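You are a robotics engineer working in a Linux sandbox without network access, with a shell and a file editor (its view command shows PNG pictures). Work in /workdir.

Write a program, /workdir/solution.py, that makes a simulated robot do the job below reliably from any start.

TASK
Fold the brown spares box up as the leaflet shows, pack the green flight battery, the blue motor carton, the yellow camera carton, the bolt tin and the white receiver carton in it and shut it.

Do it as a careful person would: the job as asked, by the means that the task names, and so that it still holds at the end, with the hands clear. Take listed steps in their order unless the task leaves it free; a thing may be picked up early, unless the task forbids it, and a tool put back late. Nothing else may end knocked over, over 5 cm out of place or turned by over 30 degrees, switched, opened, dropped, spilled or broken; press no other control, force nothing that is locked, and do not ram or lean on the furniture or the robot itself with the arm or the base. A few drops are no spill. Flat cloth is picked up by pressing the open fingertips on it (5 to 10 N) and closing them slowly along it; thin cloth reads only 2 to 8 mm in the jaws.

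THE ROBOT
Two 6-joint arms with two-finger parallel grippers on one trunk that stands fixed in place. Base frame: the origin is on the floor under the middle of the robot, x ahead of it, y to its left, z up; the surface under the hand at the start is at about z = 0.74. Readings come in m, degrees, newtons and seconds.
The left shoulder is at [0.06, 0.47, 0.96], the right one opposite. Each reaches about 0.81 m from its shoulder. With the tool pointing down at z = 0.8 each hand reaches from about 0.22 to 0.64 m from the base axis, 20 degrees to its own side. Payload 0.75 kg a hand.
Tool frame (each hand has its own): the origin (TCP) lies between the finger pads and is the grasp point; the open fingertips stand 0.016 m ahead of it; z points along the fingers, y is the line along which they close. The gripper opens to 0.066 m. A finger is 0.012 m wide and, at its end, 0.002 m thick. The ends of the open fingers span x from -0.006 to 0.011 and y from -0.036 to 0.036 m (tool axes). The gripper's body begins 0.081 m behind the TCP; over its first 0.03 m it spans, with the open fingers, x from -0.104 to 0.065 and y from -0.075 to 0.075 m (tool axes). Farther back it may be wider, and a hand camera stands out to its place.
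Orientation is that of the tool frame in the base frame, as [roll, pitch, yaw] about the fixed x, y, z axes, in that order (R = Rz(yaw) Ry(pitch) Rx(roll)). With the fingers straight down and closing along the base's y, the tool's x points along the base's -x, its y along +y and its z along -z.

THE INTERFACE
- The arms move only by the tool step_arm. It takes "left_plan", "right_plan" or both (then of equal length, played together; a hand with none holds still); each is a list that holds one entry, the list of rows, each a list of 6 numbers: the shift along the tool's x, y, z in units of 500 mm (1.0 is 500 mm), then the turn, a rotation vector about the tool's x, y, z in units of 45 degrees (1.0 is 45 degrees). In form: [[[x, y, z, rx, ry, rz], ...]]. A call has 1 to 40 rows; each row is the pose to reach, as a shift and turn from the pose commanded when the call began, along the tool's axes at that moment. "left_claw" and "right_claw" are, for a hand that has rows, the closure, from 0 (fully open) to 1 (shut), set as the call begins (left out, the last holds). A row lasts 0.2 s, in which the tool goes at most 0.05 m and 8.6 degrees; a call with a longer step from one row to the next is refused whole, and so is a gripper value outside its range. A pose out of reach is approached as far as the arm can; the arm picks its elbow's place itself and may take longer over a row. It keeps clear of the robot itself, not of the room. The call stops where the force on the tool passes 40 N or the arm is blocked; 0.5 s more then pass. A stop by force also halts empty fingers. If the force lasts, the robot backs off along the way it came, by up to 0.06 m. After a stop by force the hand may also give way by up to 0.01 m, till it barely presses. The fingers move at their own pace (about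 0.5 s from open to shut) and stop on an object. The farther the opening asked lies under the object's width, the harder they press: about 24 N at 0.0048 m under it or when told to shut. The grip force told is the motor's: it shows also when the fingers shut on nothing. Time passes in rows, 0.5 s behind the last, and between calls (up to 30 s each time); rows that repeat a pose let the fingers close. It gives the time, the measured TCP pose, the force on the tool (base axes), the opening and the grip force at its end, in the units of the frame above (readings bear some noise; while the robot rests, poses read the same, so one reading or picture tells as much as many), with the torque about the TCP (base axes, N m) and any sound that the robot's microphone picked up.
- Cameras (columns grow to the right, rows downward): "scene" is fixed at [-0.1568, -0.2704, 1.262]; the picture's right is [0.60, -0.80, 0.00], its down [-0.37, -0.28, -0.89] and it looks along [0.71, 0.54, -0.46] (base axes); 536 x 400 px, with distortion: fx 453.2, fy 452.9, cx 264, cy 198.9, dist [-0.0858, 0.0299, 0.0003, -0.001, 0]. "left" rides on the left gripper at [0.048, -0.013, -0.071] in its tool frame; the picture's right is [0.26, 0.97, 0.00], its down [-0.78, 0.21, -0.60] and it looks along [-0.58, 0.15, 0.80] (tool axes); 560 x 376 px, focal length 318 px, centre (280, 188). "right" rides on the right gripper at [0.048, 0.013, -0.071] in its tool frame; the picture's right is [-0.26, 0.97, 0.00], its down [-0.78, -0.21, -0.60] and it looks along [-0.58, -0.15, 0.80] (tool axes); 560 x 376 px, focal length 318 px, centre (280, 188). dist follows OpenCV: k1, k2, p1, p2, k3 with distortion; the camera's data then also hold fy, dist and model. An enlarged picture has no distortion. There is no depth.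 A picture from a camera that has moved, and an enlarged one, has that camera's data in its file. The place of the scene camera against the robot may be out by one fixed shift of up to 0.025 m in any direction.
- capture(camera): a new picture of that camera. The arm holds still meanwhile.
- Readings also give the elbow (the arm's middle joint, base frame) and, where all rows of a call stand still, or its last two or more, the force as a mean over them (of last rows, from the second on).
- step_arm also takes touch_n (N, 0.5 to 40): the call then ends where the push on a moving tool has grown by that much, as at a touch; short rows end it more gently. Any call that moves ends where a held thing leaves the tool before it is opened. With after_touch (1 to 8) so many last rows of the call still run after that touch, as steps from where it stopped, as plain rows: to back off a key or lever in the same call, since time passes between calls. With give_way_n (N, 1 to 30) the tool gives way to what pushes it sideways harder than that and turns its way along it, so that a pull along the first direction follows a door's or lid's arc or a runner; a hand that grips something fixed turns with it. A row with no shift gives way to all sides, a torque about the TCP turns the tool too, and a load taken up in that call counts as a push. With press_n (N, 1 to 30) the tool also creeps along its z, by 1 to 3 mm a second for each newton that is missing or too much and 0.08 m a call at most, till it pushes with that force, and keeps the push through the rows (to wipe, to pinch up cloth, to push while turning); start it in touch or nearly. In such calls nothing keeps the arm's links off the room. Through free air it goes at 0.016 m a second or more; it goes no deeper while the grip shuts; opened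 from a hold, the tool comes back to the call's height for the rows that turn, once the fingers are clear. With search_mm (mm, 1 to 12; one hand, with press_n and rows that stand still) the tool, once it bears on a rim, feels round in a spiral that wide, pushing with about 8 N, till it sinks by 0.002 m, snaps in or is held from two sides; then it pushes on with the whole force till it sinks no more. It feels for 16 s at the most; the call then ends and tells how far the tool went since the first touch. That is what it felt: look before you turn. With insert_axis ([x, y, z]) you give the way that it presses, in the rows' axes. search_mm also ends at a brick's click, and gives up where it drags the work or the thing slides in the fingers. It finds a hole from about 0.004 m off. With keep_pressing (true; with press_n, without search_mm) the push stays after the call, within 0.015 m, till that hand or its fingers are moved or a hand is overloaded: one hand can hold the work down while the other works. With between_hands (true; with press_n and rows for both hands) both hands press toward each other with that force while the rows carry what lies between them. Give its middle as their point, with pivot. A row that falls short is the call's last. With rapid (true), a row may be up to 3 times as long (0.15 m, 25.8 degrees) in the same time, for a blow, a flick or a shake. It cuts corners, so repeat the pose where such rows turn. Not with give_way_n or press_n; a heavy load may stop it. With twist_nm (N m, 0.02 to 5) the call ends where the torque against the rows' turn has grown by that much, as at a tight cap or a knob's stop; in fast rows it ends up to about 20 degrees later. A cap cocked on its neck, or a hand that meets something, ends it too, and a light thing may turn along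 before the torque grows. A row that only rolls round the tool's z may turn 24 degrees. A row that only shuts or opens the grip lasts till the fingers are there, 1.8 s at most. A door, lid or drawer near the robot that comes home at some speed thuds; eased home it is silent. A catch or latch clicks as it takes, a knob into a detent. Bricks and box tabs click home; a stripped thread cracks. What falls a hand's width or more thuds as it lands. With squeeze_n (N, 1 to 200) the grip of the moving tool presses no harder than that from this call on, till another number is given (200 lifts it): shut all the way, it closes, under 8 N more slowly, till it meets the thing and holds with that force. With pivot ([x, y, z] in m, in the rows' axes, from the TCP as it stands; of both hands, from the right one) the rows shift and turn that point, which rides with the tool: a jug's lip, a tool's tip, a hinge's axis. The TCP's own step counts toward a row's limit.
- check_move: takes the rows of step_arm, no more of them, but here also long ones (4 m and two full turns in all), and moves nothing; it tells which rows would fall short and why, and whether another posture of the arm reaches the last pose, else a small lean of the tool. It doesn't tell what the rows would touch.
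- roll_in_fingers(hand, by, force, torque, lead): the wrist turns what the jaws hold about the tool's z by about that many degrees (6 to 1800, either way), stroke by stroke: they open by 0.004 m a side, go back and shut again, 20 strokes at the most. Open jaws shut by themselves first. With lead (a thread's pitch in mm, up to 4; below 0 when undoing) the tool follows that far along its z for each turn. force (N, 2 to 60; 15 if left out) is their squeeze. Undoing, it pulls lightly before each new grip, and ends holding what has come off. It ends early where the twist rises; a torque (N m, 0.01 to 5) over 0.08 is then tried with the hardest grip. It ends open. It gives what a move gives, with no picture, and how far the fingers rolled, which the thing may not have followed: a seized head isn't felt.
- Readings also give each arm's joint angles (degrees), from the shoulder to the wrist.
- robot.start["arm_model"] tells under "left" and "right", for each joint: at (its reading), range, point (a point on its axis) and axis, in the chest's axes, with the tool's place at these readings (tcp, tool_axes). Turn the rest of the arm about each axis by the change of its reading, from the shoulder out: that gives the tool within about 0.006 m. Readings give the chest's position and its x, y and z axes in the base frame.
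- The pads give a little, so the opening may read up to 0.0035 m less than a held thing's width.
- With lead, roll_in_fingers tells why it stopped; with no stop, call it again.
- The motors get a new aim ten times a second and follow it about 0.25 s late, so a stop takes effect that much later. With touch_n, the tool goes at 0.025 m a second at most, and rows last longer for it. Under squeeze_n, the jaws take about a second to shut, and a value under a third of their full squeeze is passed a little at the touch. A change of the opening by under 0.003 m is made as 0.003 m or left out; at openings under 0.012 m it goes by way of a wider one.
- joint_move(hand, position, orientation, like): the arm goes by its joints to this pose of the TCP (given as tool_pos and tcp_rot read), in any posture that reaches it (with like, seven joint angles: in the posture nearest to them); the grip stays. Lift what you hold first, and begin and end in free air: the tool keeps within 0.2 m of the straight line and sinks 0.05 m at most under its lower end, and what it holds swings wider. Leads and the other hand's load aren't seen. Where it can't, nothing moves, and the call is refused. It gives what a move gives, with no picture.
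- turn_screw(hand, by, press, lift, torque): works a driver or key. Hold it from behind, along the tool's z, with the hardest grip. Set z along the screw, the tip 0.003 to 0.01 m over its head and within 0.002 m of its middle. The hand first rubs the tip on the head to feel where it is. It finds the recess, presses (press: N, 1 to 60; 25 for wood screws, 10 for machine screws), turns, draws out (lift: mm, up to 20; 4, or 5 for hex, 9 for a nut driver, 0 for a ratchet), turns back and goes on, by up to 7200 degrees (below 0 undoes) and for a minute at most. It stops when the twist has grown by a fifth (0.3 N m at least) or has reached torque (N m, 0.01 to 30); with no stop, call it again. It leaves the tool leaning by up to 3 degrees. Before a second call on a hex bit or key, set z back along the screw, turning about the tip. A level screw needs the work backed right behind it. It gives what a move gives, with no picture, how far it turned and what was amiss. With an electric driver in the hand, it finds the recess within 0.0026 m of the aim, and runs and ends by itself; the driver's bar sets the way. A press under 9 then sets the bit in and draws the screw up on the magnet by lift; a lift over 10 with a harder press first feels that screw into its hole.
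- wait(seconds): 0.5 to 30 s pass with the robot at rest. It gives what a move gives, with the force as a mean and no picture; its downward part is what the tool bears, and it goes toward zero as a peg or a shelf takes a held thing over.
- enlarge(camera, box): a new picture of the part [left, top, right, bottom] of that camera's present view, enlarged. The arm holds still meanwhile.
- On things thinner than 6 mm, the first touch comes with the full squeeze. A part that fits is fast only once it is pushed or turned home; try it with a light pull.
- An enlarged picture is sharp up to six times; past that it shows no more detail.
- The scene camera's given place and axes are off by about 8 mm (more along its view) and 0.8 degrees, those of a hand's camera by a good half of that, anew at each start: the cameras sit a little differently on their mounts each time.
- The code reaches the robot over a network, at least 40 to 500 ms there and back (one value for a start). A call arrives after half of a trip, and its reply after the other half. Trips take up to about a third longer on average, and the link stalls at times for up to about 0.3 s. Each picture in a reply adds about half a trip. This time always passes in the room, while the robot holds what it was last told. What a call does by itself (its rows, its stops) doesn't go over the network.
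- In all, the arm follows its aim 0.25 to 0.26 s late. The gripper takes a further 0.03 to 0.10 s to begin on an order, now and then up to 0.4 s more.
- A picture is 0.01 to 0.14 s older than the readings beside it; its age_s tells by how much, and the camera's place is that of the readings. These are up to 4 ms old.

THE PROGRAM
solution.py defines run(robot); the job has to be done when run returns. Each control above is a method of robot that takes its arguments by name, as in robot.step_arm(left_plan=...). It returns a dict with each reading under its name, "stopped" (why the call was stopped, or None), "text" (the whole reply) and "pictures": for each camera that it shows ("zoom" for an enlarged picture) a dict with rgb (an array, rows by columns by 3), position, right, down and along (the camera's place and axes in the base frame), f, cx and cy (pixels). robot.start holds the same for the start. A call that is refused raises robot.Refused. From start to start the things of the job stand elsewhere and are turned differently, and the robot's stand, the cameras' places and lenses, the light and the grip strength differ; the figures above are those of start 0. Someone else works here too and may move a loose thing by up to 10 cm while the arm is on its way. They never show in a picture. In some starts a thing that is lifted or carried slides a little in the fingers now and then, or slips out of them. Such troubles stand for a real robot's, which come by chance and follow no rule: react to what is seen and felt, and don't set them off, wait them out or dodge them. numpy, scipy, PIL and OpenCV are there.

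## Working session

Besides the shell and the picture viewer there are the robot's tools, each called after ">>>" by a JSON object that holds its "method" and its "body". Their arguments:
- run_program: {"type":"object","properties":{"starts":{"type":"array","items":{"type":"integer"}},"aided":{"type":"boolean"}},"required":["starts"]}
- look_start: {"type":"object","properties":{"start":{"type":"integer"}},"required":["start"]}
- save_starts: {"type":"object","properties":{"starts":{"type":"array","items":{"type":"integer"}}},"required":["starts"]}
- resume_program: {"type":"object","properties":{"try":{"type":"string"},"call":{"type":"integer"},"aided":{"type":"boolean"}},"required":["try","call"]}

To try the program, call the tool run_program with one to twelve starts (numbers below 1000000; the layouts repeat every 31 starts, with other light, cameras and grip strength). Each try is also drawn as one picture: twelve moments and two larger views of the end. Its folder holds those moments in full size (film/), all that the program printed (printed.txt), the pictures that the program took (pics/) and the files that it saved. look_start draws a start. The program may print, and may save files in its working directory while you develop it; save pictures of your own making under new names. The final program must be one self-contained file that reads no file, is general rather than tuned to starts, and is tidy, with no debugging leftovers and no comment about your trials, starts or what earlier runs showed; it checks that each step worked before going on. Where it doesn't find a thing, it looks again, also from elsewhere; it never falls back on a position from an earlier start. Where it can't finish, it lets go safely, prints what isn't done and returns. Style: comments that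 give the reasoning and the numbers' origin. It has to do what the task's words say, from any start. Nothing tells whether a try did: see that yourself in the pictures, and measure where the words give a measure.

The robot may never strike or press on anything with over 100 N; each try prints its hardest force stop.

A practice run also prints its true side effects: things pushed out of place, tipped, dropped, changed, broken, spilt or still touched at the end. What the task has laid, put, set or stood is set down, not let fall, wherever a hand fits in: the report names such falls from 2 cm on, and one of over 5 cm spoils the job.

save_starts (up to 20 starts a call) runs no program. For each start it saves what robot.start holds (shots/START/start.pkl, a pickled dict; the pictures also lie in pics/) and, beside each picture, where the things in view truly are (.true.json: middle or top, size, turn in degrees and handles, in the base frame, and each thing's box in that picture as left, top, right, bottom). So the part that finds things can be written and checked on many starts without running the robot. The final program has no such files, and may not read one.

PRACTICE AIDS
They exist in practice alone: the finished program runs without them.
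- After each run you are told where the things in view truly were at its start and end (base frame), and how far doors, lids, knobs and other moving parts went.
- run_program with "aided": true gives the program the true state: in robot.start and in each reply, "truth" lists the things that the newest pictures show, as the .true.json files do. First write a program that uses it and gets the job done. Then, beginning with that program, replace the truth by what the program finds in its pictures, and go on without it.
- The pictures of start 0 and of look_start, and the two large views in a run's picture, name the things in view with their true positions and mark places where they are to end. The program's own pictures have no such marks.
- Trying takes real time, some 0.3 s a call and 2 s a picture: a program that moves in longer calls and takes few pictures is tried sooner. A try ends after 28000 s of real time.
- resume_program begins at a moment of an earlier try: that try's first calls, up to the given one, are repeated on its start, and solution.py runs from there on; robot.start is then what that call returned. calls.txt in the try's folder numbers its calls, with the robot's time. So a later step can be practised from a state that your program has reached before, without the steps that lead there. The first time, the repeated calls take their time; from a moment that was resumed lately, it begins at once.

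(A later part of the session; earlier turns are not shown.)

```bash
cd /workdir && for s in 1 5 28 16 22; do echo == $s; W=210 ./dt 090 $s "raise_front|take_panel" | grep -E "IW=" | head -12 | cut -c1-175; done
```

```text
== 1
 309 577s l take_panel [1.8 -190.3 16.9] [1.4 -145. 52.4] w=57.6 g=0 F=[-2. -2. 3.] | IW=30 LFE=79 RFE=80 WT=4 @394,334,2,-179
 310 579s l grip<take_panel [1.7 -168. 32.9] [1.7 -166.5 34.] w=1.8 g=33 F=[0. -3. 4.] | FW=5 IW=39 LFE=79 RFE=80 WT=8 @394,334,2,-179
 311 583s l raise_front [2. -155.4 61.9] [2. -153.8 62.8] w=1.8 g=33 F=[10. 4. 1.] | FW=31 IW=25 LFE=79 RFE=80 WT=4 @394,335,3,-179
 312 584s l grip<raise_front [1.6 -173.7 51.6] [1.5 -135.6 73.6] w=44.0 g=0 F=[4. 3. 1.] | FW=28 IW=25 LFE=79 RFE=80 WT=4 @394,335,2,-179
 313 585s l take_panel [1.7 -160.8 33.1] [1.5 -121.6 53.2] w=44.0 g=0 F=[-3. -2. 4.] | FW=28 IW=25 LFE=79 LS=82 RFE=80 WT=4 @394,335,2,-179
 314 587s l grip<take_panel [1.7 -143.1 41.5] [1.6 -141.5 42.3] w=1.8 g=33 F=[-4. -4. 4.] | FW=33 IW=26 LFE=79 RFE=80 WT=4 @394,335,2,-179
 315 589s l raise_front [1.1 -127.2 55.9] [1.1 -125.3 55.7] w=1.9 g=33 F=[2. -13. 9.] | FW=50 IW=36 LFE=80 LS=81 RFE=80 WT=8 @394,334,1,-179
 316 591s l raise_front [0.7 -121.9 54.1] [0.7 -120.2 53.] w=2.0 g=33 F=[10. -19. 19.] | FW=50 IW=58 LFE=80 LS=81 RFE=80 WT=16 @394,334,1,-179
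 317 592s l raise_front [0.6 -117.3 51.1] [0.6 -116.2 49.5] w=2.0 g=33 F=[8. -19. 21.] | FW=49 IW=58 LFE=80 LS=81 RFE=80 WT=41 @394,334,1,-179
 318 594s l raise_front [0.7 -126. 37.9] [0.7 -124.8 36.2] w=2.0 g=33 F=[-2. -10. 16.] | FW=30 IW=40 LFE=79 LS=81 RFE=80 WT=77 @394,334,1,-179
 319 595s l raise_front [0.6 -132.5 21.2] [0.6 -131.3 19.7] w=1.9 g=34 F=[-4. -11. 5.] | FW=10 IW=36 LFE=82 LS=84 RFE=82 WT=97 @394,334,2,-179
 320 601s l raise_front [-0.6 -120.5 54.] [-0.6 -119. 53.] w=1.8 g=34 F=[-10. 4. -3.] | FW=48 IW=27 LFE=79 LS=81 RFE=80 WT=45 @393,334,2,-179
== 5
 351 642s l take_panel [-0.3 -189.1 18.1] [-0.4 -143.3 52.9] w=57.5 g=0 F=[-3. -3. 4.] | IW=27 LFE=80 RFE=80 WT=6 @421,331,2,178
 352 644s l grip<take_panel [-0. -167.8 34.1] [-0. -166.4 35.1] w=1.8 g=34 F=[-1. -3. 2.] | FW=5 IW=38 LFE=80 RFE=80 WT=11 @421,331,2,178
 353 648s l raise_front [-0.7 -155.1 62.3] [-0.7 -153.5 63.2] w=1.8 g=33 F=[9. 4. 2.] | FW=32 IW=23 LFE=80 RFE=80 WT=6 @421,331,2,178
 354 649s l grip<raise_front [-0.2 -172.8 51.8] [-0.2 -134.6 73.4] w=43.9 g=0 F=[10. 4. 2.] | FW=28 IW=23 LFE=80 RFE=80 WT=6 @421,331,2,178
 355 650s l take_panel [0.7 -161.3 33.8] [0.9 -121.9 53.2] w=43.9 g=0 F=[-3. -3. 4.] | FW=28 IW=23 LFE=80 LS=82 RFE=80 WT=6 @421,331,2,178
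 356 652s l grip<take_panel [0.8 -143. 41.9] [0.8 -141.4 42.7] w=1.8 g=33 F=[-1. -2. 4.] | FW=33 IW=25 LFE=80 LS=82 RFE=80 WT=7 @421,331,2,178
 357 654s l raise_front [-0.5 -127.9 54.] [-0.5 -126. 53.9] w=1.9 g=33 F=[-6. -14. 10.] | FW=46 IW=36 LFE=80 LS=82 RFE=80 WT=13 @420,331,1,178
 358 656s l raise_front [-0.8 -121.3 52.5] [-0.9 -119.7 51.4] w=1.9 g=33 F=[9. -18. 18.] | FW=46 IW=56 LFE=80 LS=82 RFE=80 WT=23 @420,331,1,178
 359 657s l raise_front [0.1 -115.5 48.5] [0. -114.4 46.8] w=2.0 g=34 F=[7. -18. 18.] | FW=44 IW=43 LFE=80 LS=82 RFE=80 WT=62 @421,331,1,178
 360 658s l raise_front [0.1 -123.5 36.9] [0.1 -122.4 35.3] w=1.9 g=33 F=[-1. -10. 16.] | FW=28 IW=37 LFE=80 LS=82 RFE=82 WT=81 @421,331,1,178
 361 660s l raise_front [-0.7 -130.6 21.1] [-0.7 -129.4 19.6] w=1.9 g=33 F=[-3. -11. 8.] | FW=8 IW=36 LFE=82 LS=84 RFE=82 WT=98 @421,330,2,178
 362 665s l raise_front [-0.9 -121.4 52.9] [-0.9 -119.9 52.] w=1.8 g=33 F=[-10. 2. -3.] | FW=44 IW=26 LFE=80 LS=81 RFE=80 WT=51 @421,330,2,178
== 28
 323 604s l take_panel [-0.9 -189.8 18.4] [-0.6 -142.2 51.6] w=58.0 g=0 F=[-3. -0. 4.] | IW=24 LFE=79 RFE=80 WT=12 @414,340,2,179
 324 606s l grip<take_panel [-0.8 -166.4 33.8] [-0.8 -164.9 34.9] w=1.9 g=33 F=[-3. -2. 4.] | FW=5 IW=32 LFE=79 RFE=80 WT=17 @414,340,3,179
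 325 610s l raise_front [-2.7 -153.9 62.7] [-2.7 -152.2 63.5] w=1.9 g=32 F=[8. 5. 2.] | FW=28 IW=21 LFE=80 RFE=80 WT=12 @413,340,7,179
 326 611s l grip<raise_front [-3. -173. 53.2] [-2.7 -133.9 73.2] w=43.9 g=0 F=[6. 3. 3.] | FW=26 IW=21 LFE=80 RFE=80 WT=12 @413,340,2,179
 327 612s l take_panel [-2. -161.9 34.7] [-1.9 -121.9 52.7] w=43.9 g=0 F=[-1. -1. 3.] | FW=26 IW=21 LFE=80 LS=82 RFE=80 WT=12 @413,340,2,179
 328 614s l grip<take_panel [-1.4 -144.6 41.5] [-1.4 -142.9 42.2] w=1.9 g=33 F=[-0. -4. 3.] | FW=32 IW=22 LFE=80 LS=82 RFE=80 WT=12 @413,340,2,179
 329 616s l raise_front [-1.6 -128.8 53.5] [-1.6 -126.9 53.3] w=1.9 g=33 F=[-8. -15. 10.] | FW=47 IW=28 LFE=80 LS=82 RFE=80 WT=20 @413,340,1,179
 330 618s l raise_front [-1.9 -119.4 53.7] [-1.9 -117.8 52.6] w=1.9 g=33 F=[10. -17. 18.] | FW=49 IW=42 LFE=80 LS=82 RFE=80 WT=33 @413,340,1,179
 331 619s l raise_front [-1.9 -115.1 47.7] [-1.9 -114.1 46.1] w=1.9 g=33 F=[9. -16. 16.] | FW=46 IW=36 LFE=80 LS=82 RFE=80 WT=66 @413,340,1,179
 332 620s l raise_front [-1.8 -124.3 35.9] [-1.8 -123.2 34.3] w=1.9 g=33 F=[-2. -9. 13.] | FW=28 IW=33 LFE=80 LS=82 RFE=81 WT=85 @413,340,1,179
 333 622s l raise_front [-1.3 -130.6 20.4] [-1.3 -129.4 18.9] w=1.9 g=33 F=[-2. -9. 8.] | FW=9 IW=32 LFE=82 LS=84 RFE=82 WT=101 @414,340,2,179
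 334 627s l raise_front [-1.7 -120.7 52.3] [-1.7 -119.1 51.3] w=1.9 g=33 F=[-11. 3. -7.] | FW=45 IW=23 LFE=80 LS=81 RFE=80 WT=52 @413,340,2,179
== 16
 350 628s l take_panel [-3.2 -188.5 19.5] [-3.1 -140.8 52.3] w=57.9 g=0 F=[-3. -2. 4.] | IW=32 LFE=79 RFE=80 WT=6 @415,295,2,178
 351 630s l grip<take_panel [-2.1 -165.3 33.5] [-2.1 -163.8 34.6] w=1.8 g=33 F=[-2. -3. 3.] | FW=4 IW=40 LFE=79 RFE=80 WT=10 @415,295,3,178
 352 634s l raise_front [-2.4 -154. 63.] [-2.3 -152.4 63.8] w=1.8 g=33 F=[11. 4. 2.] | FW=28 IW=27 LFE=79 RFE=80 WT=6 @416,295,6,178
 353 635s l grip<raise_front [-2.5 -173. 53.6] [-2.2 -133.7 73.2] w=43.9 g=0 F=[-2. -0. 0.] | FW=28 IW=27 LFE=79 RFE=80 WT=6 @416,295,1,178
 354 636s l take_panel [-2.5 -162.4 34.2] [-2.2 -122.2 51.8] w=43.9 g=0 F=[-3. -1. 4.] | FW=28 IW=27 LFE=79 RFE=80 WT=6 @416,295,1,178
 355 638s l grip<take_panel [-2.4 -144.1 41.7] [-2.4 -142.5 42.4] w=1.8 g=33 F=[-2. -2. 4.] | FW=33 IW=28 LFE=79 RFE=80 WT=6 @416,295,1,178
 356 640s l raise_front [-2.5 -131.7 52.1] [-2.4 -129.8 52.] w=1.9 g=34 F=[3. -17. 10.] | FW=44 IW=40 LFE=79 RFE=80 WT=12 @416,294,1,178
 357 641s l raise_front [-2.3 -121.8 53.9] [-2.3 -120.2 52.8] w=1.9 g=33 F=[11. -20. 20.] | FW=49 IW=57 LFE=79 LS=81 RFE=80 WT=19 @416,294,1,178
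 358 643s l raise_front [-2.3 -117.6 49.1] [-2.3 -116.5 47.5] w=1.9 g=33 F=[9. -20. 20.] | FW=46 IW=52 LFE=79 LS=81 RFE=80 WT=51 @416,294,1,178
 359 644s l raise_front [-2.7 -126. 37.2] [-2.7 -124.9 35.7] w=1.9 g=33 F=[2. -11. 15.] | FW=29 IW=43 LFE=79 LS=81 RFE=81 WT=74 @416,294,1,178
 360 646s l raise_front [-3. -132.3 22.] [-3. -131.1 20.6] w=1.9 g=34 F=[-4. -8. -1.] | FW=10 IW=40 LFE=82 LS=83 RFE=82 WT=92 @417,294,2,178
 361 652s l raise_front [-2.9 -121.6 53.7] [-2.8 -120. 52.8] w=1.8 g=33 F=[-8. 3. -4.] | FW=46 IW=30 LFE=79 LS=80 RFE=80 WT=45 @415,294,2,178
== 22
 325 600s l take_panel [-0.1 -189.3 22.6] [-0.2 -139.1 51.8] w=58.1 g=0 F=[-3. -1. 4.] | IW=30 LFE=80 RFE=80 WT=10 @420,241,2,179
 326 602s l grip<take_panel [0.5 -164.7 34.9] [0.5 -163.2 35.8] w=1.8 g=33 F=[2. -0. 2.] | FW=4 IW=39 LFE=80 RFE=80 WT=15 @420,241,2,179
 327 606s l raise_front [1.2 -152.1 65.3] [1.2 -150.4 66.] w=1.8 g=33 F=[-2. 1. 3.] | FW=29 IW=27 LFE=80 RFE=80 WT=10 @421,241,5,178
 328 608s l grip<raise_front [1.6 -171.6 57.3] [1. -131.1 73.8] w=43.7 g=0 F=[1. 0. 0.] | FW=27 IW=27 LFE=80 RFE=80 WT=11 @421,241,2,178
 329 609s l take_panel [2.9 -162. 36.4] [2.2 -120.8 51.] w=43.7 g=0 F=[-2. 0. 5.] | FW=27 IW=27 LFE=80 RFE=80 WT=11 @421,241,2,178
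 330 611s l grip<take_panel [3.4 -144.3 41.3] [3.3 -142.6 41.9] w=1.8 g=34 F=[-3. -4. 6.] | FW=30 IW=29 LFE=80 RFE=80 WT=12 @421,241,2,178
 331 613s l raise_front [3.3 -132. 51.6] [3.3 -130.2 51.4] w=1.8 g=33 F=[10. -17. 12.] | FW=42 IW=36 LFE=80 RFE=80 WT=17 @421,240,2,178
 332 615s l raise_front [2.8 -123.8 51.4] [2.8 -122.3 50.4] w=1.8 g=34 F=[11. -20. 17.] | FW=44 IW=53 LFE=80 RFE=80 WT=27 @421,240,1,178
 333 616s l raise_front [2.8 -118.5 47.4] [2.7 -117.4 45.7] w=2.1 g=33 F=[11. -19. 16.] | FW=42 IW=48 LFE=80 LS=82 RFE=80 WT=58 @421,240,1,178
 334 618s l raise_front [3.1 -126.8 34.7] [3. -125.8 33.3] w=1.8 g=32 F=[-1. -7. 12.] | FW=25 IW=43 LFE=80 LS=83 RFE=81 WT=78 @421,240,1,178
 335 619s l raise_front [2.4 -131.9 22.9] [2.4 -130.7 21.5] w=1.8 g=33 F=[-7. -5. -0.] | FW=10 IW=41 LFE=80 LS=84 RFE=81 WT=90 @423,239,2,178
 336 624s l raise_front [3. -123. 52.8] [2.9 -121.5 51.9] w=1.8 g=33 F=[-11. 6. -4.] | FW=44 IW=30 LFE=80 RFE=80 WT=46 @423,239,2,178
```

```bash
cd /workdir && for s in 28 22 5; do echo == $s; W=210 ./dt 090 $s "to<peel|to<bend" | grep -E "LFE=(79|80|81) " | head -16 | cut -c1-150 | sed 's/LFE=[0-9]* //; s/RFE=[0-9]* //; s/LS=[0-9]* //; s/@.*//'; done
```

```text
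== 28
 265 501s l to<peel [-1.4 -197.9 -0.7] [-1.2 -139.1 1.7] w=58.8 g=8 F=[-4. -6. 24.] | 
 266 503s l to<peel [-1.6 -197.6 3.6] [-1.2 -139. 2.] w=58.6 g=9 F=[-5. -7. 17.] | IW=2 WT=3 
 267 505s l to<peel [-1.9 -192.3 21.8] [-1.6 -138.4 2.3] w=57.3 g=10 F=[7. -7. 20.] | IW=13 WT=13 
 268 508s l to<peel [-1.9 -178.5 38.7] [-1.8 -137.5 2.4] w=54.8 g=6 F=[6. -9. 26.] | IW=35 WT=17 
 281 529s l to<bend [-1. -195.7 1.8] [-0.9 -136.5 1.8] w=59.2 g=9 F=[-2. -6. 19.] | IW=12 WT=3 
 282 531s l to<bend [-1.1 -188.7 23.2] [-1.1 -135.8 2.2] w=56.9 g=1 F=[7. -7. 20.] | IW=29 WT=13 
 283 533s l to<bend [-1.1 -173.8 39.5] [-1.1 -134.6 2.3] w=54.0 g=0 F=[8. -7. 24.] | IW=39 WT=28 
 296 555s l to<bend [0. -192.8 1.7] [0.2 -134.6 1.9] w=58.2 g=5 F=[3. -6. 21.] | IW=16 WT=8 
 297 557s l to<bend [-0.1 -184.9 22.5] [-0.1 -133.6 2.1] w=55.2 g=0 F=[12. -5. 24.] | IW=30 WT=21 
 298 559s l to<bend [-0.3 -170.4 38.2] [-0.3 -132.5 2.1] w=52.3 g=0 F=[11. -7. 26.] | IW=46 WT=28 
 311 582s l to<bend [-0.9 -190.1 1.8] [-0.8 -133.4 2.] w=56.7 g=9 F=[-4. -4. 19.] | IW=20 WT=10 
 312 584s l to<bend [-0.8 -181.8 21.7] [-1. -132.8 2.3] w=52.7 g=0 F=[7. -6. 20.] | IW=36 WT=22 
 313 586s l to<bend [-0.8 -166.9 35.4] [-0.9 -131.9 2.4] w=48.1 g=0 F=[6. -7. 23.] | IW=53 WT=30 
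== 22
 267 500s l to<peel [-0.4 -198.4 0.7] [-0.7 -140.8 3.] w=57.7 g=0 F=[3. -6. 23.] | 
 268 501s l to<peel [-0.4 -197.5 4.3] [-0.7 -140.5 3.] w=57.0 g=9 F=[5. -7. 19.] | IW=2 WT=3 
 269 503s l to<peel [-0.5 -192.6 22.4] [-0.8 -139.9 3.4] w=56.0 g=8 F=[10. -10. 24.] | IW=13 WT=13 
 270 506s l to<peel [-0.6 -179.1 39.] [-0.8 -139.3 3.2] w=53.6 g=7 F=[9. -9. 27.] | IW=37 WT=14 
 283 527s l to<bend [-1.1 -195.4 2.7] [-1.4 -137. 3.1] w=58.4 g=12 F=[-6. -4. 16.] | IW=14 WT=2 
 284 529s l to<bend [-1.2 -188.8 23.6] [-1.6 -136.4 3.1] w=56.3 g=0 F=[7. -7. 21.] | IW=30 WT=11 
 285 532s l to<bend [-1.4 -174.8 40.1] [-1.5 -135.6 3.1] w=53.9 g=0 F=[8. -9. 23.] | IW=40 WT=26 
 298 553s l to<bend [-0.8 -192.2 2.8] [-0.9 -135.2 3.1] w=57.0 g=9 F=[-1. -4. 15.] | IW=17 WT=7 
 299 555s l to<bend [-0.7 -184.6 23.] [-0.9 -134.2 3.2] w=54.2 g=0 F=[10. -7. 21.] | IW=33 WT=19 
 300 557s l to<bend [-0.8 -169.4 37.] [-0.8 -133.7 3.] w=49.3 g=0 F=[7. -9. 24.] | IW=53 WT=26 
 313 579s l to<bend [-1.1 -187. 2.8] [-1.4 -131.4 3.1] w=55.6 g=4 F=[-1. -3. 14.] | IW=26 WT=9 
 314 581s l to<bend [-1.3 -177.9 21.7] [-1.5 -130.6 3.2] w=50.8 g=0 F=[9. -6. 23.] | IW=44 WT=21 
 315 583s l to<bend [-1.2 -163.3 34.6] [-1.3 -130. 3.1] w=45.8 g=0 F=[9. -8. 24.] | IW=63 WT=26 
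== 5
 293 540s l to<peel [0.2 -196.2 -1.] [0.5 -137.6 1.5] w=58.6 g=7 F=[4. -4. 26.] | 
 294 542s l to<peel [0.1 -195.6 3.3] [0.4 -137.3 1.8] w=58.3 g=9 F=[-8. -5. 18.] | IW=3 WT=3 
 295 544s l to<peel [-0. -191.3 21.8] [0.2 -137.6 2.2] w=57.2 g=9 F=[10. -6. 22.] | IW=13 WT=14 
 296 546s l to<peel [-0.4 -177.9 39.] [-0.5 -138. 3.1] w=53.6 g=6 F=[9. -9. 27.] | IW=35 WT=17 
 309 567s l to<bend [1. -195.5 2.] [1.3 -136.1 1.8] w=59.4 g=8 F=[-3. -7. 24.] | IW=11 WT=3 
 310 569s l to<bend [0.8 -189.1 23.7] [1. -135.9 2.4] w=57.4 g=2 F=[10. -5. 23.] | IW=28 WT=13 
 311 571s l to<bend [0.7 -175.2 40.8] [0.8 -135.1 2.7] w=55.3 g=0 F=[11. -5. 26.] | IW=43 WT=19 
 324 593s l to<bend [0.1 -192.2 1.4] [0.2 -135. 1.7] w=57.2 g=9 F=[-6. -5. 23.] | IW=17 WT=4 
 325 595s l to<bend [-0.2 -185.5 22.5] [-0.2 -134.9 2.3] w=54.4 g=0 F=[7. -6. 22.] | IW=35 WT=14 
 326 597s l to<bend [-0.3 -172.6 39.1] [-0.4 -134.5 2.9] w=52.6 g=0 F=[8. -6. 26.] | IW=50 WT=20 
 339 620s l to<bend [-0.7 -190.5 1.8] [-0.3 -131.7 1.8] w=58.8 g=6 F=[-2. -5. 21.] | IW=21 WT=5 
 340 622s l to<bend [-0.6 -182.5 22.7] [-0.5 -131.6 2.5] w=54.8 g=0 F=[8. -4. 23.] | IW=40 WT=15 
 341 624s l to<bend [-0.3 -175.4 37.6] [-0.3 -139.6 2.5] w=50.2 g=0 F=[6. -13. 24.] | IW=52 WT=14 
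```

```bash
cd /workdir && ls runs | grep -E "^07[3-9]|^08[0-2]"; for d in runs/076* runs/077* runs/078*; do echo == $d; grep -E "IW=" $d/detail.txt | grep -vE "to<|bear|__init__|leave" | sed 's/  */ /g; s/LFE=[0-9]* //; s/RFE=[0-9]* //; s/LS=[0-9]* //; s/RS=[0-9]* //; s/@.*//; s/move<//; s/tips//' | head -22 | cut -c1-140; done
```

```text
073_start1
073_start20
073_start24
073_start26
074_start24
075_start24
076_start24
077_start24
078_start24
079_start24
080_start24
081_start24
082_start24
== runs/076_start24
 309 600s l swing<travel  [ 1.4 -194.8 75. ] [ 1.5 -161.8 100.6] w=41.8 g=0 F=[-2. 0. 4.] | FW=41 IW=39 
 310 605s l roll_over  [ 2.4 -105.5 50.7] [ 2.4 -72.6 76.5] w=41.8 g=0 F=[ 2. -2. 4.] | FW=87 IW=49 WT=4 
 311 607s l go  [ 2. -94.2 44.5] [ 2.1 -63.6 68.6] w=38.9 g=0 F=[ 1. -2. 6.] | FW=91 IW=61 WT=7 
 312 608s l go  [ 1.6 -93.1 40. ] [ 1.8 -61.3 62.4] w=38.9 g=0 F=[ 4. -2. 3.] | FW=91 IW=72 WT=9 
 313 609s l go  [ -0. -92.4 38.5] [ 0.5 -59.1 58.7] w=38.9 g=0 F=[ 3. -3. -2.] | FW=91 IW=78 WT=10 
 314 611s l go  [ -0.7 -92.6 40.1] [ -0.2 -59.6 55.9] w=36.6 g=1 F=[ 5. -3. 4.] | FW=91 IW=84 WT=10 
 315 612s l go  [ -0.9 -92.6 37.5] [ -0.5 -60. 55.8] w=37.4 g=3 F=[-2. 0. 8.] | FW=90 IW=85 WT=10 
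 316 614s l go  [ -2.1 -93.6 40.8] [ -1.3 -59.2 52.4] w=36.3 g=1 F=[ 6. -4. 8.] | FW=91 IW=91 WT=10 
 317 616s l go  [ -2.4 -92.7 36.2] [ -2.2 -58.8 50.2] w=36.6 g=2 F=[ 2. 1. 10.] | FW=91 IW=94 WT=9 
 318 617s l go  [ -2.8 -93. 37.9] [ -2.4 -58.6 49.5] w=36.3 g=1 F=[-0. -2. 1.] | FW=91 IW=96 WT=10 
 319 618s l go  [ -2.4 -93.4 35.1] [ -2.3 -59.8 48.8] w=36.3 g=1 F=[-3. 1. 8.] | FW=89 IW=99 WT=9 
 320 621s l go  [ -2.9 -92.4 37.4] [ -2.7 -59.3 43.8] w=33.7 g=2 F=[1. 0. 4.] | FW=91 IW=103 WT=13 
 321 621s r play<move  [ 28.4 315.9 2. ] [-20.5 360. 1.8] w=65.9 g=0 F=[-8. -9. 16.] | FW=91 IW=103 WT=13 
 322 623s l go  [ -3.1 -92.5 34.3] [ -3. -59.4 40.6] w=33.7 g=1 F=[ 1. -2. 15.] | FW=91 IW=107 WT=14 
 323 624s l go  [ -3. -93. 32.5] [ -2.7 -60. 40.9] w=34.0 g=2 F=[-11. 3. -1.] | FW=90 IW=110 WT=12 
 324 627s l go  [ -3.5 -92.5 33.4] [ -3.4 -64.1 35.7] w=28.5 g=18 F=[ 1. -2. 4.] | FW=90 IW=116 WT=17 
 325 628s r play<move  [ 28.4 315.8 2. ] [-20.5 360. 1.8] w=65.9 g=0 F=[-5. -7. 16.] | FW=90 IW=118 WT=12 
 326 629s l go  [ -3.6 -92.4 28.4] [ -3.2 -61.4 30.8] w=31.1 g=2 F=[-2. -0. 13.] | FW=90 IW=119 WT=16 
 327 631s l go  [ -3.4 -92.2 26.6] [ -3.2 -64.1 26.7] w=28.1 g=3 F=[ 5. -2. 13.] | FW=90 IW=120 WT=24 
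 328 633s l go  [ -3. -92.7 25. ] [ -2.8 -65. 27.1] w=27.8 g=3 F=[-9. 4. -1.] | FW=90 IW=122 WT=22 
 329 635s l go  [ -3.6 -92.4 22.3] [ -3.3 -69.8 22.3] w=22.6 g=4 F=[ 3. -1. 0.] | FW=90 IW=124 WT=30 
 330 636s r play<move  [ 27.5 315.8 2.1] [-21.5 359.8 1.8] w=65.9 g=0 F=[ 4. 5. 16.] | FW=90 IW=124 WT=30 
== runs/077_start24
 309 600s l swing<travel  [ 1.8 -194.3 74.6] [ 2.1 -161.4 100.4] w=41.8 g=0 F=[-1. 0. 4.] | FW=41 IW=39 
 310 605s l roll_over  [ 1.7 -105.9 50.9] [ 1.8 -72.9 76.6] w=41.8 g=0 F=[ 2. -2. 4.] | FW=88 IW=48 WT=4 
 311 607s l go  [ 1.8 -94.6 44.3] [ 1.9 -64. 68.3] w=38.9 g=0 F=[ 2. -3. 7.] | FW=91 IW=62 WT=7 
 312 608s l go  [ 1.5 -93.5 40.4] [ 1.6 -61.8 63. ] w=38.9 g=0 F=[ 6. -2. 3.] | FW=91 IW=71 WT=9 
 313 609s l go  [ -0. -92.8 38.9] [ 0.3 -59.6 59.1] w=38.9 g=0 F=[ 2. -3. -2.] | FW=91 IW=78 WT=10 
 314 611s l go  [ -1.1 -92.3 40.9] [ -0.4 -59.5 56.5] w=36.3 g=0 F=[ 6. -4. 4.] | FW=91 IW=83 WT=10 
 315 612s l go  [ -1.6 -92.5 37.9] [ -1.3 -59.9 56.2] w=37.4 g=3 F=[-1. 0. 9.] | FW=90 IW=84 WT=10 
 316 614s l go  [ -2.5 -94. 41.3] [ -1.8 -59.9 52.6] w=35.9 g=0 F=[ 6. -4. 5.] | FW=91 IW=91 WT=10 
 317 615s l go  [ -3.3 -92.4 36.1] [ -2.9 -58.7 50.2] w=36.6 g=2 F=[-1. 0. 12.] | FW=91 IW=95 WT=10 
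 318 617s l go  [ -3.1 -93.2 38. ] [ -2.8 -58.8 49.5] w=36.3 g=1 F=[-1. -1. 2.] | FW=91 IW=97 WT=10 
 319 618s l go  [ -2.3 -93.4 35.3] [ -2.4 -59.8 49.1] w=36.3 g=1 F=[-2. 2. 8.] | FW=90 IW=99 WT=9 
 320 620s l go  [ -2.8 -92.3 37.3] [ -2.5 -59.2 44. ] w=33.7 g=1 F=[ 0. -1. 4.] | FW=91 IW=103 WT=13 
 321 621s r play<move  [ 28.5 315.9 2. ] [-20.4 360. 1.8] w=65.9 g=0 F=[-8. -9. 15.] | FW=91 IW=103 WT=13 
 322 623s l go  [ -3.4 -92.5 34.2] [ -3.1 -59.1 40.5] w=34.0 g=2 F=[ 6. -3. 16.] | FW=91 IW=107 WT=14 
 323 624s l go  [ -3.6 -92.8 32.5] [ -3.2 -59.8 40.9] w=34.0 g=2 F=[-12. 4. -0.] | FW=90 IW=110 WT=12 
 324 625s l go  [ -3.2 -92.6 32.7] [ -3.1 -59.5 39. ] w=33.7 g=1 F=[ 4. -3. 10.] | FW=90 IW=112 WT=12 
 325 627s l go  [ -1.6 -93. 30.8] [ -1.3 -60.1 39.3] w=34.0 g=1 F=[-11. 4. -2.] | FW=90 IW=113 WT=11 
 326 629s l go  [ -2.7 -92.4 31.1] [ -2.5 -63.6 33.9] w=28.9 g=19 F=[ 2. -2. 0.] | FW=90 IW=117 WT=17 
 327 630s r play<move  [ 28.5 315.8 2.1] [-20.5 359.9 1.8] w=65.9 g=0 F=[-10. -9. 15.] | FW=90 IW=118 WT=13 
 328 631s l go  [ -2.7 -92.5 29.6] [ -2.5 -61.5 32.2] w=31.1 g=2 F=[ 6. -4. 12.] | FW=90 IW=120 WT=14 
 329 633s l go  [ -2.3 -92.8 28.6] [ -2. -61.8 33.2] w=31.4 g=4 F=[-11. 4. -0.] | FW=90 IW=120 WT=13 
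 330 634s l go  [ -3. -92.3 27. ] [ -2.8 -64.2 27.3] w=28.1 g=4 F=[ 7. -4. 14.] | FW=90 IW=121 WT=21 
== runs/078_start24
 270 529s l swing<travel  [ -0.1 -204.3 51.8] [ 0.6 -138.4 51.7] w=65.9 g=0 F=[-2. 0. 4.] | IW=12 WT=4 
 284 553s l swing<travel  [ -0.2 -202.1 54.3] [ 0.6 -136.2 54.2] w=65.9 g=0 F=[-2. 1. 4.] | IW=12 WT=4 
 298 576s l swing<travel  [ 2. -201.2 59.9] [ 2.6 -135.3 59.8] w=65.9 g=0 F=[-3. 1. 4.] | IW=14 WT=11 
 312 600s l swing<travel  [ -3.3 -195.9 61.6] [ -2.5 -132.3 61.4] w=63.6 g=0 F=[-2. 0. 4.] | IW=14 WT=11 
 326 624s l swing<travel  [ -0.8 -199.8 64.2] [ -0.4 -134.3 64.2] w=65.5 g=0 F=[-1. -1. 4.] | IW=16 WT=11 
 340 649s l swing<travel  [ -3.9 -195.8 72. ] [ -3.1 -131.8 72. ] w=64.0 g=0 F=[-9. 2. -3.] | IW=19 WT=14 
 354 672s l swing<travel  [ -3.2 -194.8 74.8] [ -2.3 -128.9 74.6] w=65.9 g=0 F=[-10. 2. -4.] | IW=21 WT=17 
 374 705s l swing<travel  [ -2.7 -207.1 75.1] [ -2.3 -161.5 96.3] w=50.3 g=0 F=[-10. -2. -5.] | IW=47 WT=20 
 375 706s l raise_front  [ -0.3 -181.7 28.3] [ 0.1 -136.1 49.6] w=50.3 g=0 F=[-1. -1. 4.] | IW=47 WT=20 
 376 708s l grip<raise_front  [ -0. -162.4 36.7] [ 0. -160.4 37.6] w=2.2 g=25 F=[-1. -5. 4.] | IW=46 WT=22 
 377 713s l raise_front  [ -2.3 -115.5 78.1] [ -2.2 -113.7 77.4] w=1.9 g=26 F=[-7. 4. -2.] | FW=46 IW=46 WT=22 
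 378 714s l grip<raise_front  [ -2.4 -127.6 82.7] [ -2. -99.7 71.8] w=30.0 g=0 F=[-9. 5. -5.] | FW=38 IW=46 WT=20 
 384 728s l swing<travel  [ 0.8 -182.2 77. ] [ 1.1 -144.3 106.6] w=48.1 g=0 F=[-1. 0. 4.] | FW=38 IW=46 WT=20 
 385 729s l go  [ 0.7 -184.7 37. ] [ 1.3 -146.9 66.7] w=48.1 g=0 F=[-2. 1. 4.] | FW=38 IW=46 WT=20 
 386 732s l go  [ 0.4 -94. 38.9] [ 0.7 -55.7 68.6] w=48.5 g=2 F=[ 5. -6. 1.] | FW=88 IW=54 WT=22 
 387 734s l go  [ -1. -93.7 36.3] [ -0.8 -53.4 62.7] w=48.1 g=0 F=[ 1. -3. -3.] | FW=90 IW=62 WT=22 
 388 735s l go  [ -0.7 -92.2 36.2] [ -0.4 -52.5 57.5] w=45.1 g=0 F=[ 1. -3. -0.] | FW=91 IW=69 WT=21 
 389 736s l go  [ -1.7 -93.1 36.1] [ -0.9 -52.4 55.3] w=45.1 g=1 F=[ 3. -4. 2.] | FW=91 IW=72 WT=22 
 390 738s l go  [ -1.8 -94.5 32.6] [ -1.5 -54.7 55.6] w=45.9 g=2 F=[-3. -0. 6.] | FW=88 IW=71 WT=26 
 391 740s l go  [ -2.3 -93.1 34.1] [ -1.8 -51.4 51.3] w=45.1 g=0 F=[ 2. -3. 1.] | FW=91 IW=75 WT=25 
 392 741s l go  [ -1.2 -94.5 31.3] [ -0.9 -54. 52. ] w=45.5 g=1 F=[-4. -0. 5.] | FW=87 IW=74 WT=28 
 393 744s l go  [ -1.9 -92.5 32.9] [ -1.7 -52.5 44.9] w=41.8 g=1 F=[0. 1. 2.] | FW=91 IW=85 WT=25 
```

```bash
cd /workdir && for d in runs/079* runs/080*; do echo == $d; grep -E "raise_front|take_panel" $d/detail.txt | sed 's/  */ /g; s/LFE=[0-9]* //; s/RFE=[0-9]* //; s/LS=[0-9]* //; s/RS=[0-9]* //; s/@.*//; s/move<//; s/tips//' | head -26 | cut -c1-140; done
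```

```text
== runs/079_start24
 299 578s l raise_front  [ 0.7 -190.4 16.6] [ 1.1 -146.1 50.7] w=55.9 g=0 F=[-2. -2. 4.] | IW=28 WT=8 
 300 580s l grip<raise_front  [ 1.8 -169.1 31.9] [ 1.8 -167.6 33.1] w=1.9 g=25 F=[ 4. -1. 2.] | FW=5 IW=36 WT=12 
 301 585s l raise_front  [ -0.3 -112.5 91.4] [ -0.3 -110.6 91.4] w=1.9 g=25 F=[-10. 2. -3.] | FW=67 IW=18 WT=6 
 302 586s l grip<raise_front  [ -0. -116.1 91.7] [ 0.1 -105. 91.7] w=11.1 g=0 F=[-10. 2. -4.] | FW=60 IW=26 WT=8 
 303 588s l raise_front  [ -1.7 -124.5 57.2] [ -1.6 -110.4 57. ] w=14.1 g=9 F=[ 1. -8. 15.] | FW=42 IW=56 WT=20 
 304 590s l settle<raise_front  [ -1.6 -125.1 54.1] [ -1.5 -110.3 53.9] w=14.8 g=15 F=[ 2. -14. 20.] | FW=38 IW=59 WT=24 
 305 591s l settle<raise_front  [ -1.5 -126. 51.6] [ -1.3 -110.5 51.3] w=15.5 g=17 F=[ 9. -20. 19.] | FW=35 IW=59 WT=30 
 306 592s l settle<raise_front  [ -1.5 -123.4 52.3] [ -1.4 -106.4 51.8] w=17.0 g=25 F=[ 9. -22. 16.] | FW=36 IW=54 WT=37 
 307 594s l settle<raise_front  [ -2. -121.9 52.7] [ -1.9 -104.9 52.2] w=17.0 g=25 F=[ -4. -19. 17.] | FW=37 IW=45 WT=46 
 308 595s l grip<raise_front  [ -1.9 -121.4 52.9] [ -1.8 -104.4 52.5] w=17.0 g=24 F=[ -4. -18. 16.] | FW=37 IW=40 WT=50 
 309 597s l raise_front  [ -2.3 -122.9 46.9] [ -2.2 -110.3 44.1] w=12.9 g=25 F=[ 9. -18. 12.] | FW=27 IW=43 WT=61 
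 310 598s l raise_front  [ -2.2 -126.7 38.5] [ -2.2 -120.5 35.8] w=6.7 g=20 F=[ 9. -17. 9.] | FW=14 IW=46 WT=70 
 311 600s l raise_front  [ -2.3 -127.3 26. ] [ -2.3 -125.6 24.7] w=2.2 g=25 F=[ 5. -13. 7.] | IW=48 WT=82 
 312 602s l raise_front  [ -2.5 -123.2 21.9] [ -2.5 -121.8 20.2] w=2.2 g=26 F=[ 6. -7. 18.] | IW=57 WT=86 
 313 603s l raise_front  [ -2.3 -126.7 27.7] [ -2.2 -125. 26.3] w=2.2 g=25 F=[-10. -2. -1.] | FW=2 IW=42 WT=86 
 314 604s l raise_front  [ -1.8 -129.9 38.6] [ -1.7 -126.8 37.6] w=3.3 g=25 F=[-10. -10. 0.] | FW=11 IW=24 WT=82 
 315 605s l grip<raise_front  [ -0.6 -130.7 42.3] [ -0.3 -96.2 32.3] w=35.9 g=0 F=[-2. -2. -4.] | FW=16 IW=39 WT=65 
 316 607s l raise_front  [ 0.2 -108.9 107.3] [ 0.5 -74.8 97.4] w=35.5 g=0 F=[ 0. -1. -6.] | FW=25 IW=32 WT=47 
== runs/080_start24
 299 578s l take_panel  [ -0. -190.3 17.9] [ 0.5 -143.5 51.6] w=57.7 g=0 F=[-1. -1. 4.] | IW=28 WT=8 
 300 580s l grip<take_panel  [ 0.6 -167.1 33.1] [ 0.6 -165.5 34.2] w=1.9 g=25 F=[-2. 1. 2.] | FW=4 IW=36 WT=12 
 301 583s l raise_front  [ -1.2 -152. 69.3] [ -1.1 -150.3 70. ] w=1.9 g=25 F=[-2. 1. 2.] | FW=30 IW=25 L=2 WT=8 
 302 585s l grip<raise_front  [ 0.3 -172.1 60.4] [ 0.8 -131.4 78.2] w=44.4 g=0 F=[-1. -1. 4.] | FW=26 IW=25 WT=8 
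 303 586s l take_panel  [ -0.3 -161.9 39.4] [ -0.2 -120.4 55.2] w=44.4 g=0 F=[-2. -0. 4.] | FW=26 IW=25 WT=8 
 304 588s l grip<take_panel  [ -0.2 -145.3 45.1] [ -0.2 -143.5 45.7] w=1.9 g=25 F=[-2. -4. 6.] | FW=33 IW=28 WT=10 
 305 589s l raise_front  [ -0.2 -139.8 45.5] [ -0.2 -137.9 45.4] w=1.9 g=25 F=[ 10. -12. 9.] | FW=31 IW=46 WT=16 
 306 591s l raise_front  [ -0.9 -136.7 39.9] [ -0.9 -135. 39.1] w=1.9 g=25 F=[ 10. -14. 9.] | FW=25 IW=68 WT=22 
 307 592s l raise_front  [ -1. -137.3 27.8] [ -1. -135.9 26.6] w=1.9 g=25 F=[ 8. -16. 9.] | FW=14 IW=94 WT=22 
 308 594s l raise_front  [ -0.8 -136.4 18.4] [ -0.8 -135.2 17. ] w=1.9 g=25 F=[ 10. -18. 9.] | FW=6 IW=113 WT=22 
 309 599s l raise_front  [ -1.7 -123.1 56.6] [ -1.7 -121.4 55.7] w=1.9 g=25 F=[-9. 3. -3.] | FW=47 IW=63 WT=11 
 310 600s l grip<raise_front  [ -1.3 -136.5 64.1] [ -1.1 -105.5 46.1] w=35.9 g=0 F=[-8. 4. -4.] | FW=39 IW=58 WT=10 
```

```bash
cd /workdir && W=150 ./lg 090 16 | tail -32
```

```text
 726 1311s spot yellow 0.90 e [2.7 0.4 3. ] 2 @[405. 338. 756.]
 728 1316s spot green 0.88 e [-5.6 -1.9 0. ] 2 @[ 515. -251. 760.]
 hover 0.78 [-2. -4.]
 742 1346s carried flight False in box [ 7. 388. 14.] yaw 6
 745 1354s spot green 0.90 e [-1.2 -1.4 0. ] 1 @[356. -6. 754.]
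 hover 0.56 [ 0. -6.]
 761 1380s carried flight True in box [ 30. -33. 17.] yaw 0
 765 1388s fit 0.86 e -3,1,-0.7 @409,380,174
 767 1390s spot green 0.90 e [0.5 1.1 3. ] 1 @[384. 414. 757.]
 769 1397s spot bolt 0.94 e [-5.8 -0.2 0. ] 5 @[ 573. -302. 756.]
 hover 0.86 [-2. 0.]
 784 1426s carried tin False in box [ 8. 389. 10.] yaw 2
 787 1434s spot bolt 0.93 e [-1.3 1.7 0. ] 5 @[355. -7. 750.]
 hover 0.88 [-2. -2.]
 801 1458s carried tin True in box [59. 31. 13.] yaw 26
 805 1464s fit 0.87 e -3,2,-0.6 @409,380,174
 807 1467s spot bolt 0.97 e [2.9 0.7 3. ] -19 @[348. 354. 753.]
 809 1474s spot white 0.95 e [-4.4 -0.3 0. ] 2 @[ 622. -242. 756.]
 hover 0.71 [ 0. -2.]
 824 1502s carried receiver False in box [ 9. 384. 10.] yaw 6
 827 1512s spot white 1.00 e [-1.2 0.7 0. ] 1 @[354. -2. 750.]
 hover 0.82 [0. 0.]
 841 1546s carried receiver True in box [-53. 40. 13.] yaw 0
 845 1552s fit 0.89 e -2,1,-0.6 @409,381,174
 847 1555s spot white 0.95 e [ 0.6 -1.1 3. ] 1 @[458. 332. 753.]
FW=90 IW=99 LBE=90 LFE=90 LS=89 RBE=89 RS=89 WT=80
CK 6 847 1555s
 858 1586s fit 0.94*4 e -0,-0,-0.1 @408,384,174 BW 20/20 L -1/-1?
CK l858 858 1586s
 PRINT shut the lid: the lid has caught on something
GAVE UP the left hand finds no view of [ 0.5 -0.2 0.8]
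FW=90 IW=99 LLW=83 LS=89 L=14 LF=57 RLW=83 WT=80
```

```bash
cd /workdir && W=200 ./dt 090 16 | awk '$1>=847' | sed 's/LFE=[0-9]* //; s/RFE=[0-9]* //; s/LS=[0-9]* //; s/RS=[0-9]* //; s/FW=[0-9]* //; s/IW=[0-9]* //; s/WT=[0-9]* //' | head -50; ls runs/090_start16 runs/090_start16/film | head -60
```

```text
cal [7, 7] 0.6 [-0.1 6. 2.1]
CK 1 56 117s
 best work at the right side -13 1 0 0
 best work at the right side -13 1 0 0
 best work at the right side -14 1 0 -25
 STOP 89 row 7 (left hand): the held thing left the tool; the commanded pose is now the 
 best work at the right side -15 1 0 -25
 best work at the right side -10 1 20 0
 best take the right side 20
 best work at the left side 0 1 10 0
 best work at the left side 0 1 10 0
 best work at the left side 0 1 10 0
 best work at the left side 12 1 0 -25
LBE=-12 LFE=-11 RS=79
CK 2 226 386s
 best hold the lid down 16
 best turn the left front ear 20
 best turn the right front ear 13
 best work at the wall top 10 1 0 0
 best work at the wall top 10 1 0 0
 best work at the wall top 10 1 0 0
 best work at the wall top 10 1 0 0
 best work at the wall top 10 1 0 0
CK lf348 348 620s
CK rf348 348 620s
 best take the inner wall 8
 best work at the front wall 7 1 0 0
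 STOP 380 row 5 (left hand): the held thing left the tool; the commanded pose is now the 
 STOP 385 row 2 (left hand): the held thing left the tool; the commanded pose is now the 
 STOP 389 row 3 (left hand): the held thing left the tool; the commanded pose is now the 
 TXT 402 heard: click, click
rolled True WT=79
WT=79
CK 3 410 731s
 best turn the left back ear 8
 best turn the right back ear 20
LBE=91 RBE=90 WT=79
CK 4 435 794s
 best take the front wall 20
 best work at the right lid wing -3 1 0 0
 best work at the right lid wing -3 1 0 0
 best work at the right lid wing 7 1 0 0
 best take the front wall 20
 best work at the left lid wing -1 1 0 0
 best work at the left lid wing -1 1 0 0
 best work at the left lid wing -1 1 0 0
 best work at the left lid wing 6 1 0 25
 best work at the lid flap 6 -1 0 0
 best work at the lid flap 6 -1 0 0
 best work at the lid flap 6 -1 0 0
runs/090_start16:
calls.txt
ck_1.pkl
ck_2.pkl
ck_3.pkl
ck_4.pkl
ck_5.pkl
ck_6.pkl
ck_l858.pkl
ck_lf348.pkl
ck_rf348.pkl
detail.txt
film
film.png
log.txt
map.png
pics
printed.txt
rf_0060.pkl
rf_0082.pkl
rf_0099.pkl
rf_0119.pkl
rf_0137.pkl
rf_0147.pkl
rf_0151.pkl
rf_0173.pkl
rf_0188.pkl
rf_0208.pkl
rf_0226.pkl
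rf_0236.pkl
rf_0247.pkl
rf_0251.pkl
rf_0262.pkl
rf_0266.pkl
rf_0288.pkl
rf_0303.pkl
rf_0318.pkl
rf_0333.pkl
rf_0348.pkl
rf_0367.pkl
rf_0410.pkl
rf_0414.pkl
rf_0421.pkl
rf_0425.pkl
rf_0432.pkl
rf_0445.pkl
rf_0449.pkl
rf_0471.pkl
rf_0491.pkl
rf_0506.pkl
rf_0516.pkl
rf_0520.pkl
rf_0542.pkl
rf_0558.pkl
rf_0575.pkl
rf_0590.pkl
rf_0594.pkl
rf_0616.pkl
rf_0632.pkl
rf_0649.pkl
```

```bash
cd /workdir && W=250 ./dt 090 16 | sed -n '/CK 6/,$p' | sed 's/[LR]FE=[0-9]* //g; s/[LR]BE=[0-9]* //g; s/[LR]S=[0-9]* //g; s/FW=[0-9]* //; s/IW=[0-9]* //; s/WT=[0-9]* //' | cut -c1-170 | head -40; W=150 ./lg 090 16 | grep -E "LLW|RLW|LF " | tail -14
```

```text
CK 6 847 1555s
 best take the flap 18
 848 1560s l swing<travel [2.1 298.6 70.4] [2.6 344. 65.4] w=45.7 g=0 F=[9. -11. 2.] | LLW=83 LF=64 RLW=83 @410,378,1,173
 849 1561s l take_panel [2.3 294.7 20.3] [2.8 340.1 15.4] w=45.7 g=0 F=[-2. 3. 5.] | LLW=83 LF=64 RLW=83 @410,378,1,173
 850 1563s l grip<take_panel [2.2 315.9 17.7] [2.2 317.7 17.5] w=1.8 g=33 F=[3. -5. 7.] | LLW=83 LF=83 RLW=83 @411,379,1,173
 858 1586s fit 0.94*4 e -0,-0,-0.1 @408,384,174 BW 20/20 L -1/-1?
CK l858 858 1586s
 best work at the front wall 20 1 0 0
 859 1594s l swing<travel [0.7 261.9 154.5] [0.6 326.2 140.7] w=65.8 g=0 F=[7. -8. 1.] | BW=20 LLW=83 LF=64 RLW=83 @411,380,1,173
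 860 1596s l go [1.1 256.6 65.7] [1.1 320.9 51.9] w=65.8 g=0 F=[-1. 2. 4.] | BW=20 LLW=83 LF=64 RLW=83 @411,380,1,173
 861 1597s l go [0.8 233.2 67.4] [1.1 297.3 52.5] w=65.8 g=0 F=[-11. 13. -4.] | BW=20 LLW=83 LF=64 RLW=83 @411,380,1,173
 862 1599s l go [0.5 209.1 116.9] [1. 273.8 104.8] w=65.8 g=0 F=[-11. 10. -3.] | BW=33 LLW=83 LF=64 RLW=83 @411,381,1,173
 863 1601s l go [2.2 171.1 158.3] [2.4 236.3 149.2] w=65.8 g=0 F=[-10. 10. -2.] | BW=46 LLW=83 L=4 LF=64 RLW=83 @411,381,1,173
 864 1603s l go [-0.1 121.3 187.2] [0.3 186.8 181.1] w=65.8 g=0 F=[-11. 8. -1.] | BW=59 LLW=83 L=6 LF=64 RLW=83 @411,381,1,173
 865 1605s l go [0.8 67.1 203.1] [0.8 132.8 199.9] w=65.8 g=0 F=[-12. 6. -0.] | BW=73 LLW=83 L=9 LF=64 RLW=83 @411,381,2,173
 866 1606s l go [0. 14.7 204.6] [0.1 80.5 204.5] w=65.8 g=1 F=[-12. 5. 1.] | BW=87 LLW=83 L=9 LF=64 RLW=83 @411,381,1,173
 867 1608s l go [-1.4 -5.9 205.9] [-0. 59.6 200.6] w=65.8 g=0 F=[-10. 3. -1.] | BW=90 LLW=83 L=12 LF=64 RLW=83 @412,399,1,174
 868 1609s l go [-2.6 -26. 199.1] [-1.3 39.1 188.3] w=66.0 g=1 F=[-0. 2. 6.] | BW=90 LLW=83 L=21 LF=64 RLW=83 @413,403,1,174
 869 1610s l go [-2.7 -47.1 189.] [-1.4 16.5 172.3] w=65.8 g=0 F=[-4. 0. 5.] | LLW=83 L=33 LF=64 RLW=83 @413,403,1,174
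 870 1612s l go [-2.7 -57.4 184.4] [-1.4 6. 164.2] w=66.5 g=2 F=[0. 6. 27.] | LLW=83 L=38 LF=57 RLW=83 @413,403,1,174
 PRINT shut the lid: the lid has caught on something
 871 1616s l swing<travel [37.5 101.9 261.1] [-12.1 137.3 236.4] w=65.8 g=0 F=[8. -13. -4.] | BW=62 LLW=83 L=19 LF=54 RLW=83 @424,414,1,-126
 873 1621s l swing<travel [144.2 -64.1 244.7] [190.5 -18.5 254.8] w=65.8 g=0 F=[-0. 9. 4.] | L=14 LF=57 RLW=83 @424,414,1,-126
 875 1632s l swing<travel [-41.8 -45.1 312.1] [3.9 -91.4 321.7] w=65.8 g=0 F=[7. -7. -6.] | LLW=83 LF=57 @424,414,1,-126
 877 1637s l swing<travel [217.2 152.5 300.7] [164.3 138.2 337.1] w=65.8 g=0 F=[-2. -6. -1.] | BW=38 LLW=83 L=14 LF=57 RLW=83 @424,414,1,-126
 879 1648s l swing<travel [426.9 322.9 254.7] [371.2 305.9 224.] w=65.8 g=0 F=[1. 0. 3.] | L=14 LF=57 RLW=83 @424,414,1,-126
 881 1651s l swing<travel [530.7 271. 234.9] [466.1 276.4 245.9] w=65.8 g=0 F=[-1. 0. 2.] | RLW=83 @424,414,1,-126
 883 1661s l swing<travel [465.8 285.2 333.8] [404.7 266.7 318.1] w=65.8 g=0 F=[-1. -0. -6.] | RLW=83 @424,414,1,-126
 885 1662s l swing<travel [487.9 274.4 333.7] [425.9 255.3 322.4] w=65.8 g=0 F=[-14. -16. -6.] | RLW=83 @424,414,1,-126
 887 1673s l swing<travel [411.7 320.3 239.1] [382.2 271.7 206.] w=65.8 g=0 F=[-2. -7. 0.] | L=14 LF=57 RLW=83 @424,414,1,-126
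GAVE UP the left hand finds no view of [0.5 -0.2 0.8]
LLW=83 L=14 LF=57 RLW=83 WT=80
 471 855s fit 0.84*6 e -2,-1,0.0 @422,380,178 RLW 29/24
 491 889s fit 0.91 e -1,-1,-0.1 @425,379,178 RLW 66/67
 506 914s fit 0.95 e -1,-1,-0.3 @425,376,178 RLW 86/83
 542 977s fit 0.86 e -2,-1,-0.8 @409,382,174 LLW 24/22
 558 1004s fit 1.05 e -2,-2,-0.9 @410,381,174 LLW 44/46
 575 1032s fit 1.17 e -1,-2,-1.0 @409,381,174 LLW 67/68
 590 1060s fit 1.22 e -1,-1,-0.2 @408,382,174 LLW 86/83
 616 1101s fit 0.87 e -1,-1,-0.5 @408,383,174 LF 21/23
 632 1125s fit 0.96 e -2,-2,-0.6 @408,384,174 LF 43/44
 649 1152s fit 1.03 e -2,-1,-0.7 @409,383,174 LF 63/64
LBE=90 LLW=83 LS=89 LF=64 RBE=89 RLW=83 RS=89
FW=90 IW=99 LLW=83 LS=89 L=14 LF=57 RLW=83 WT=80
```

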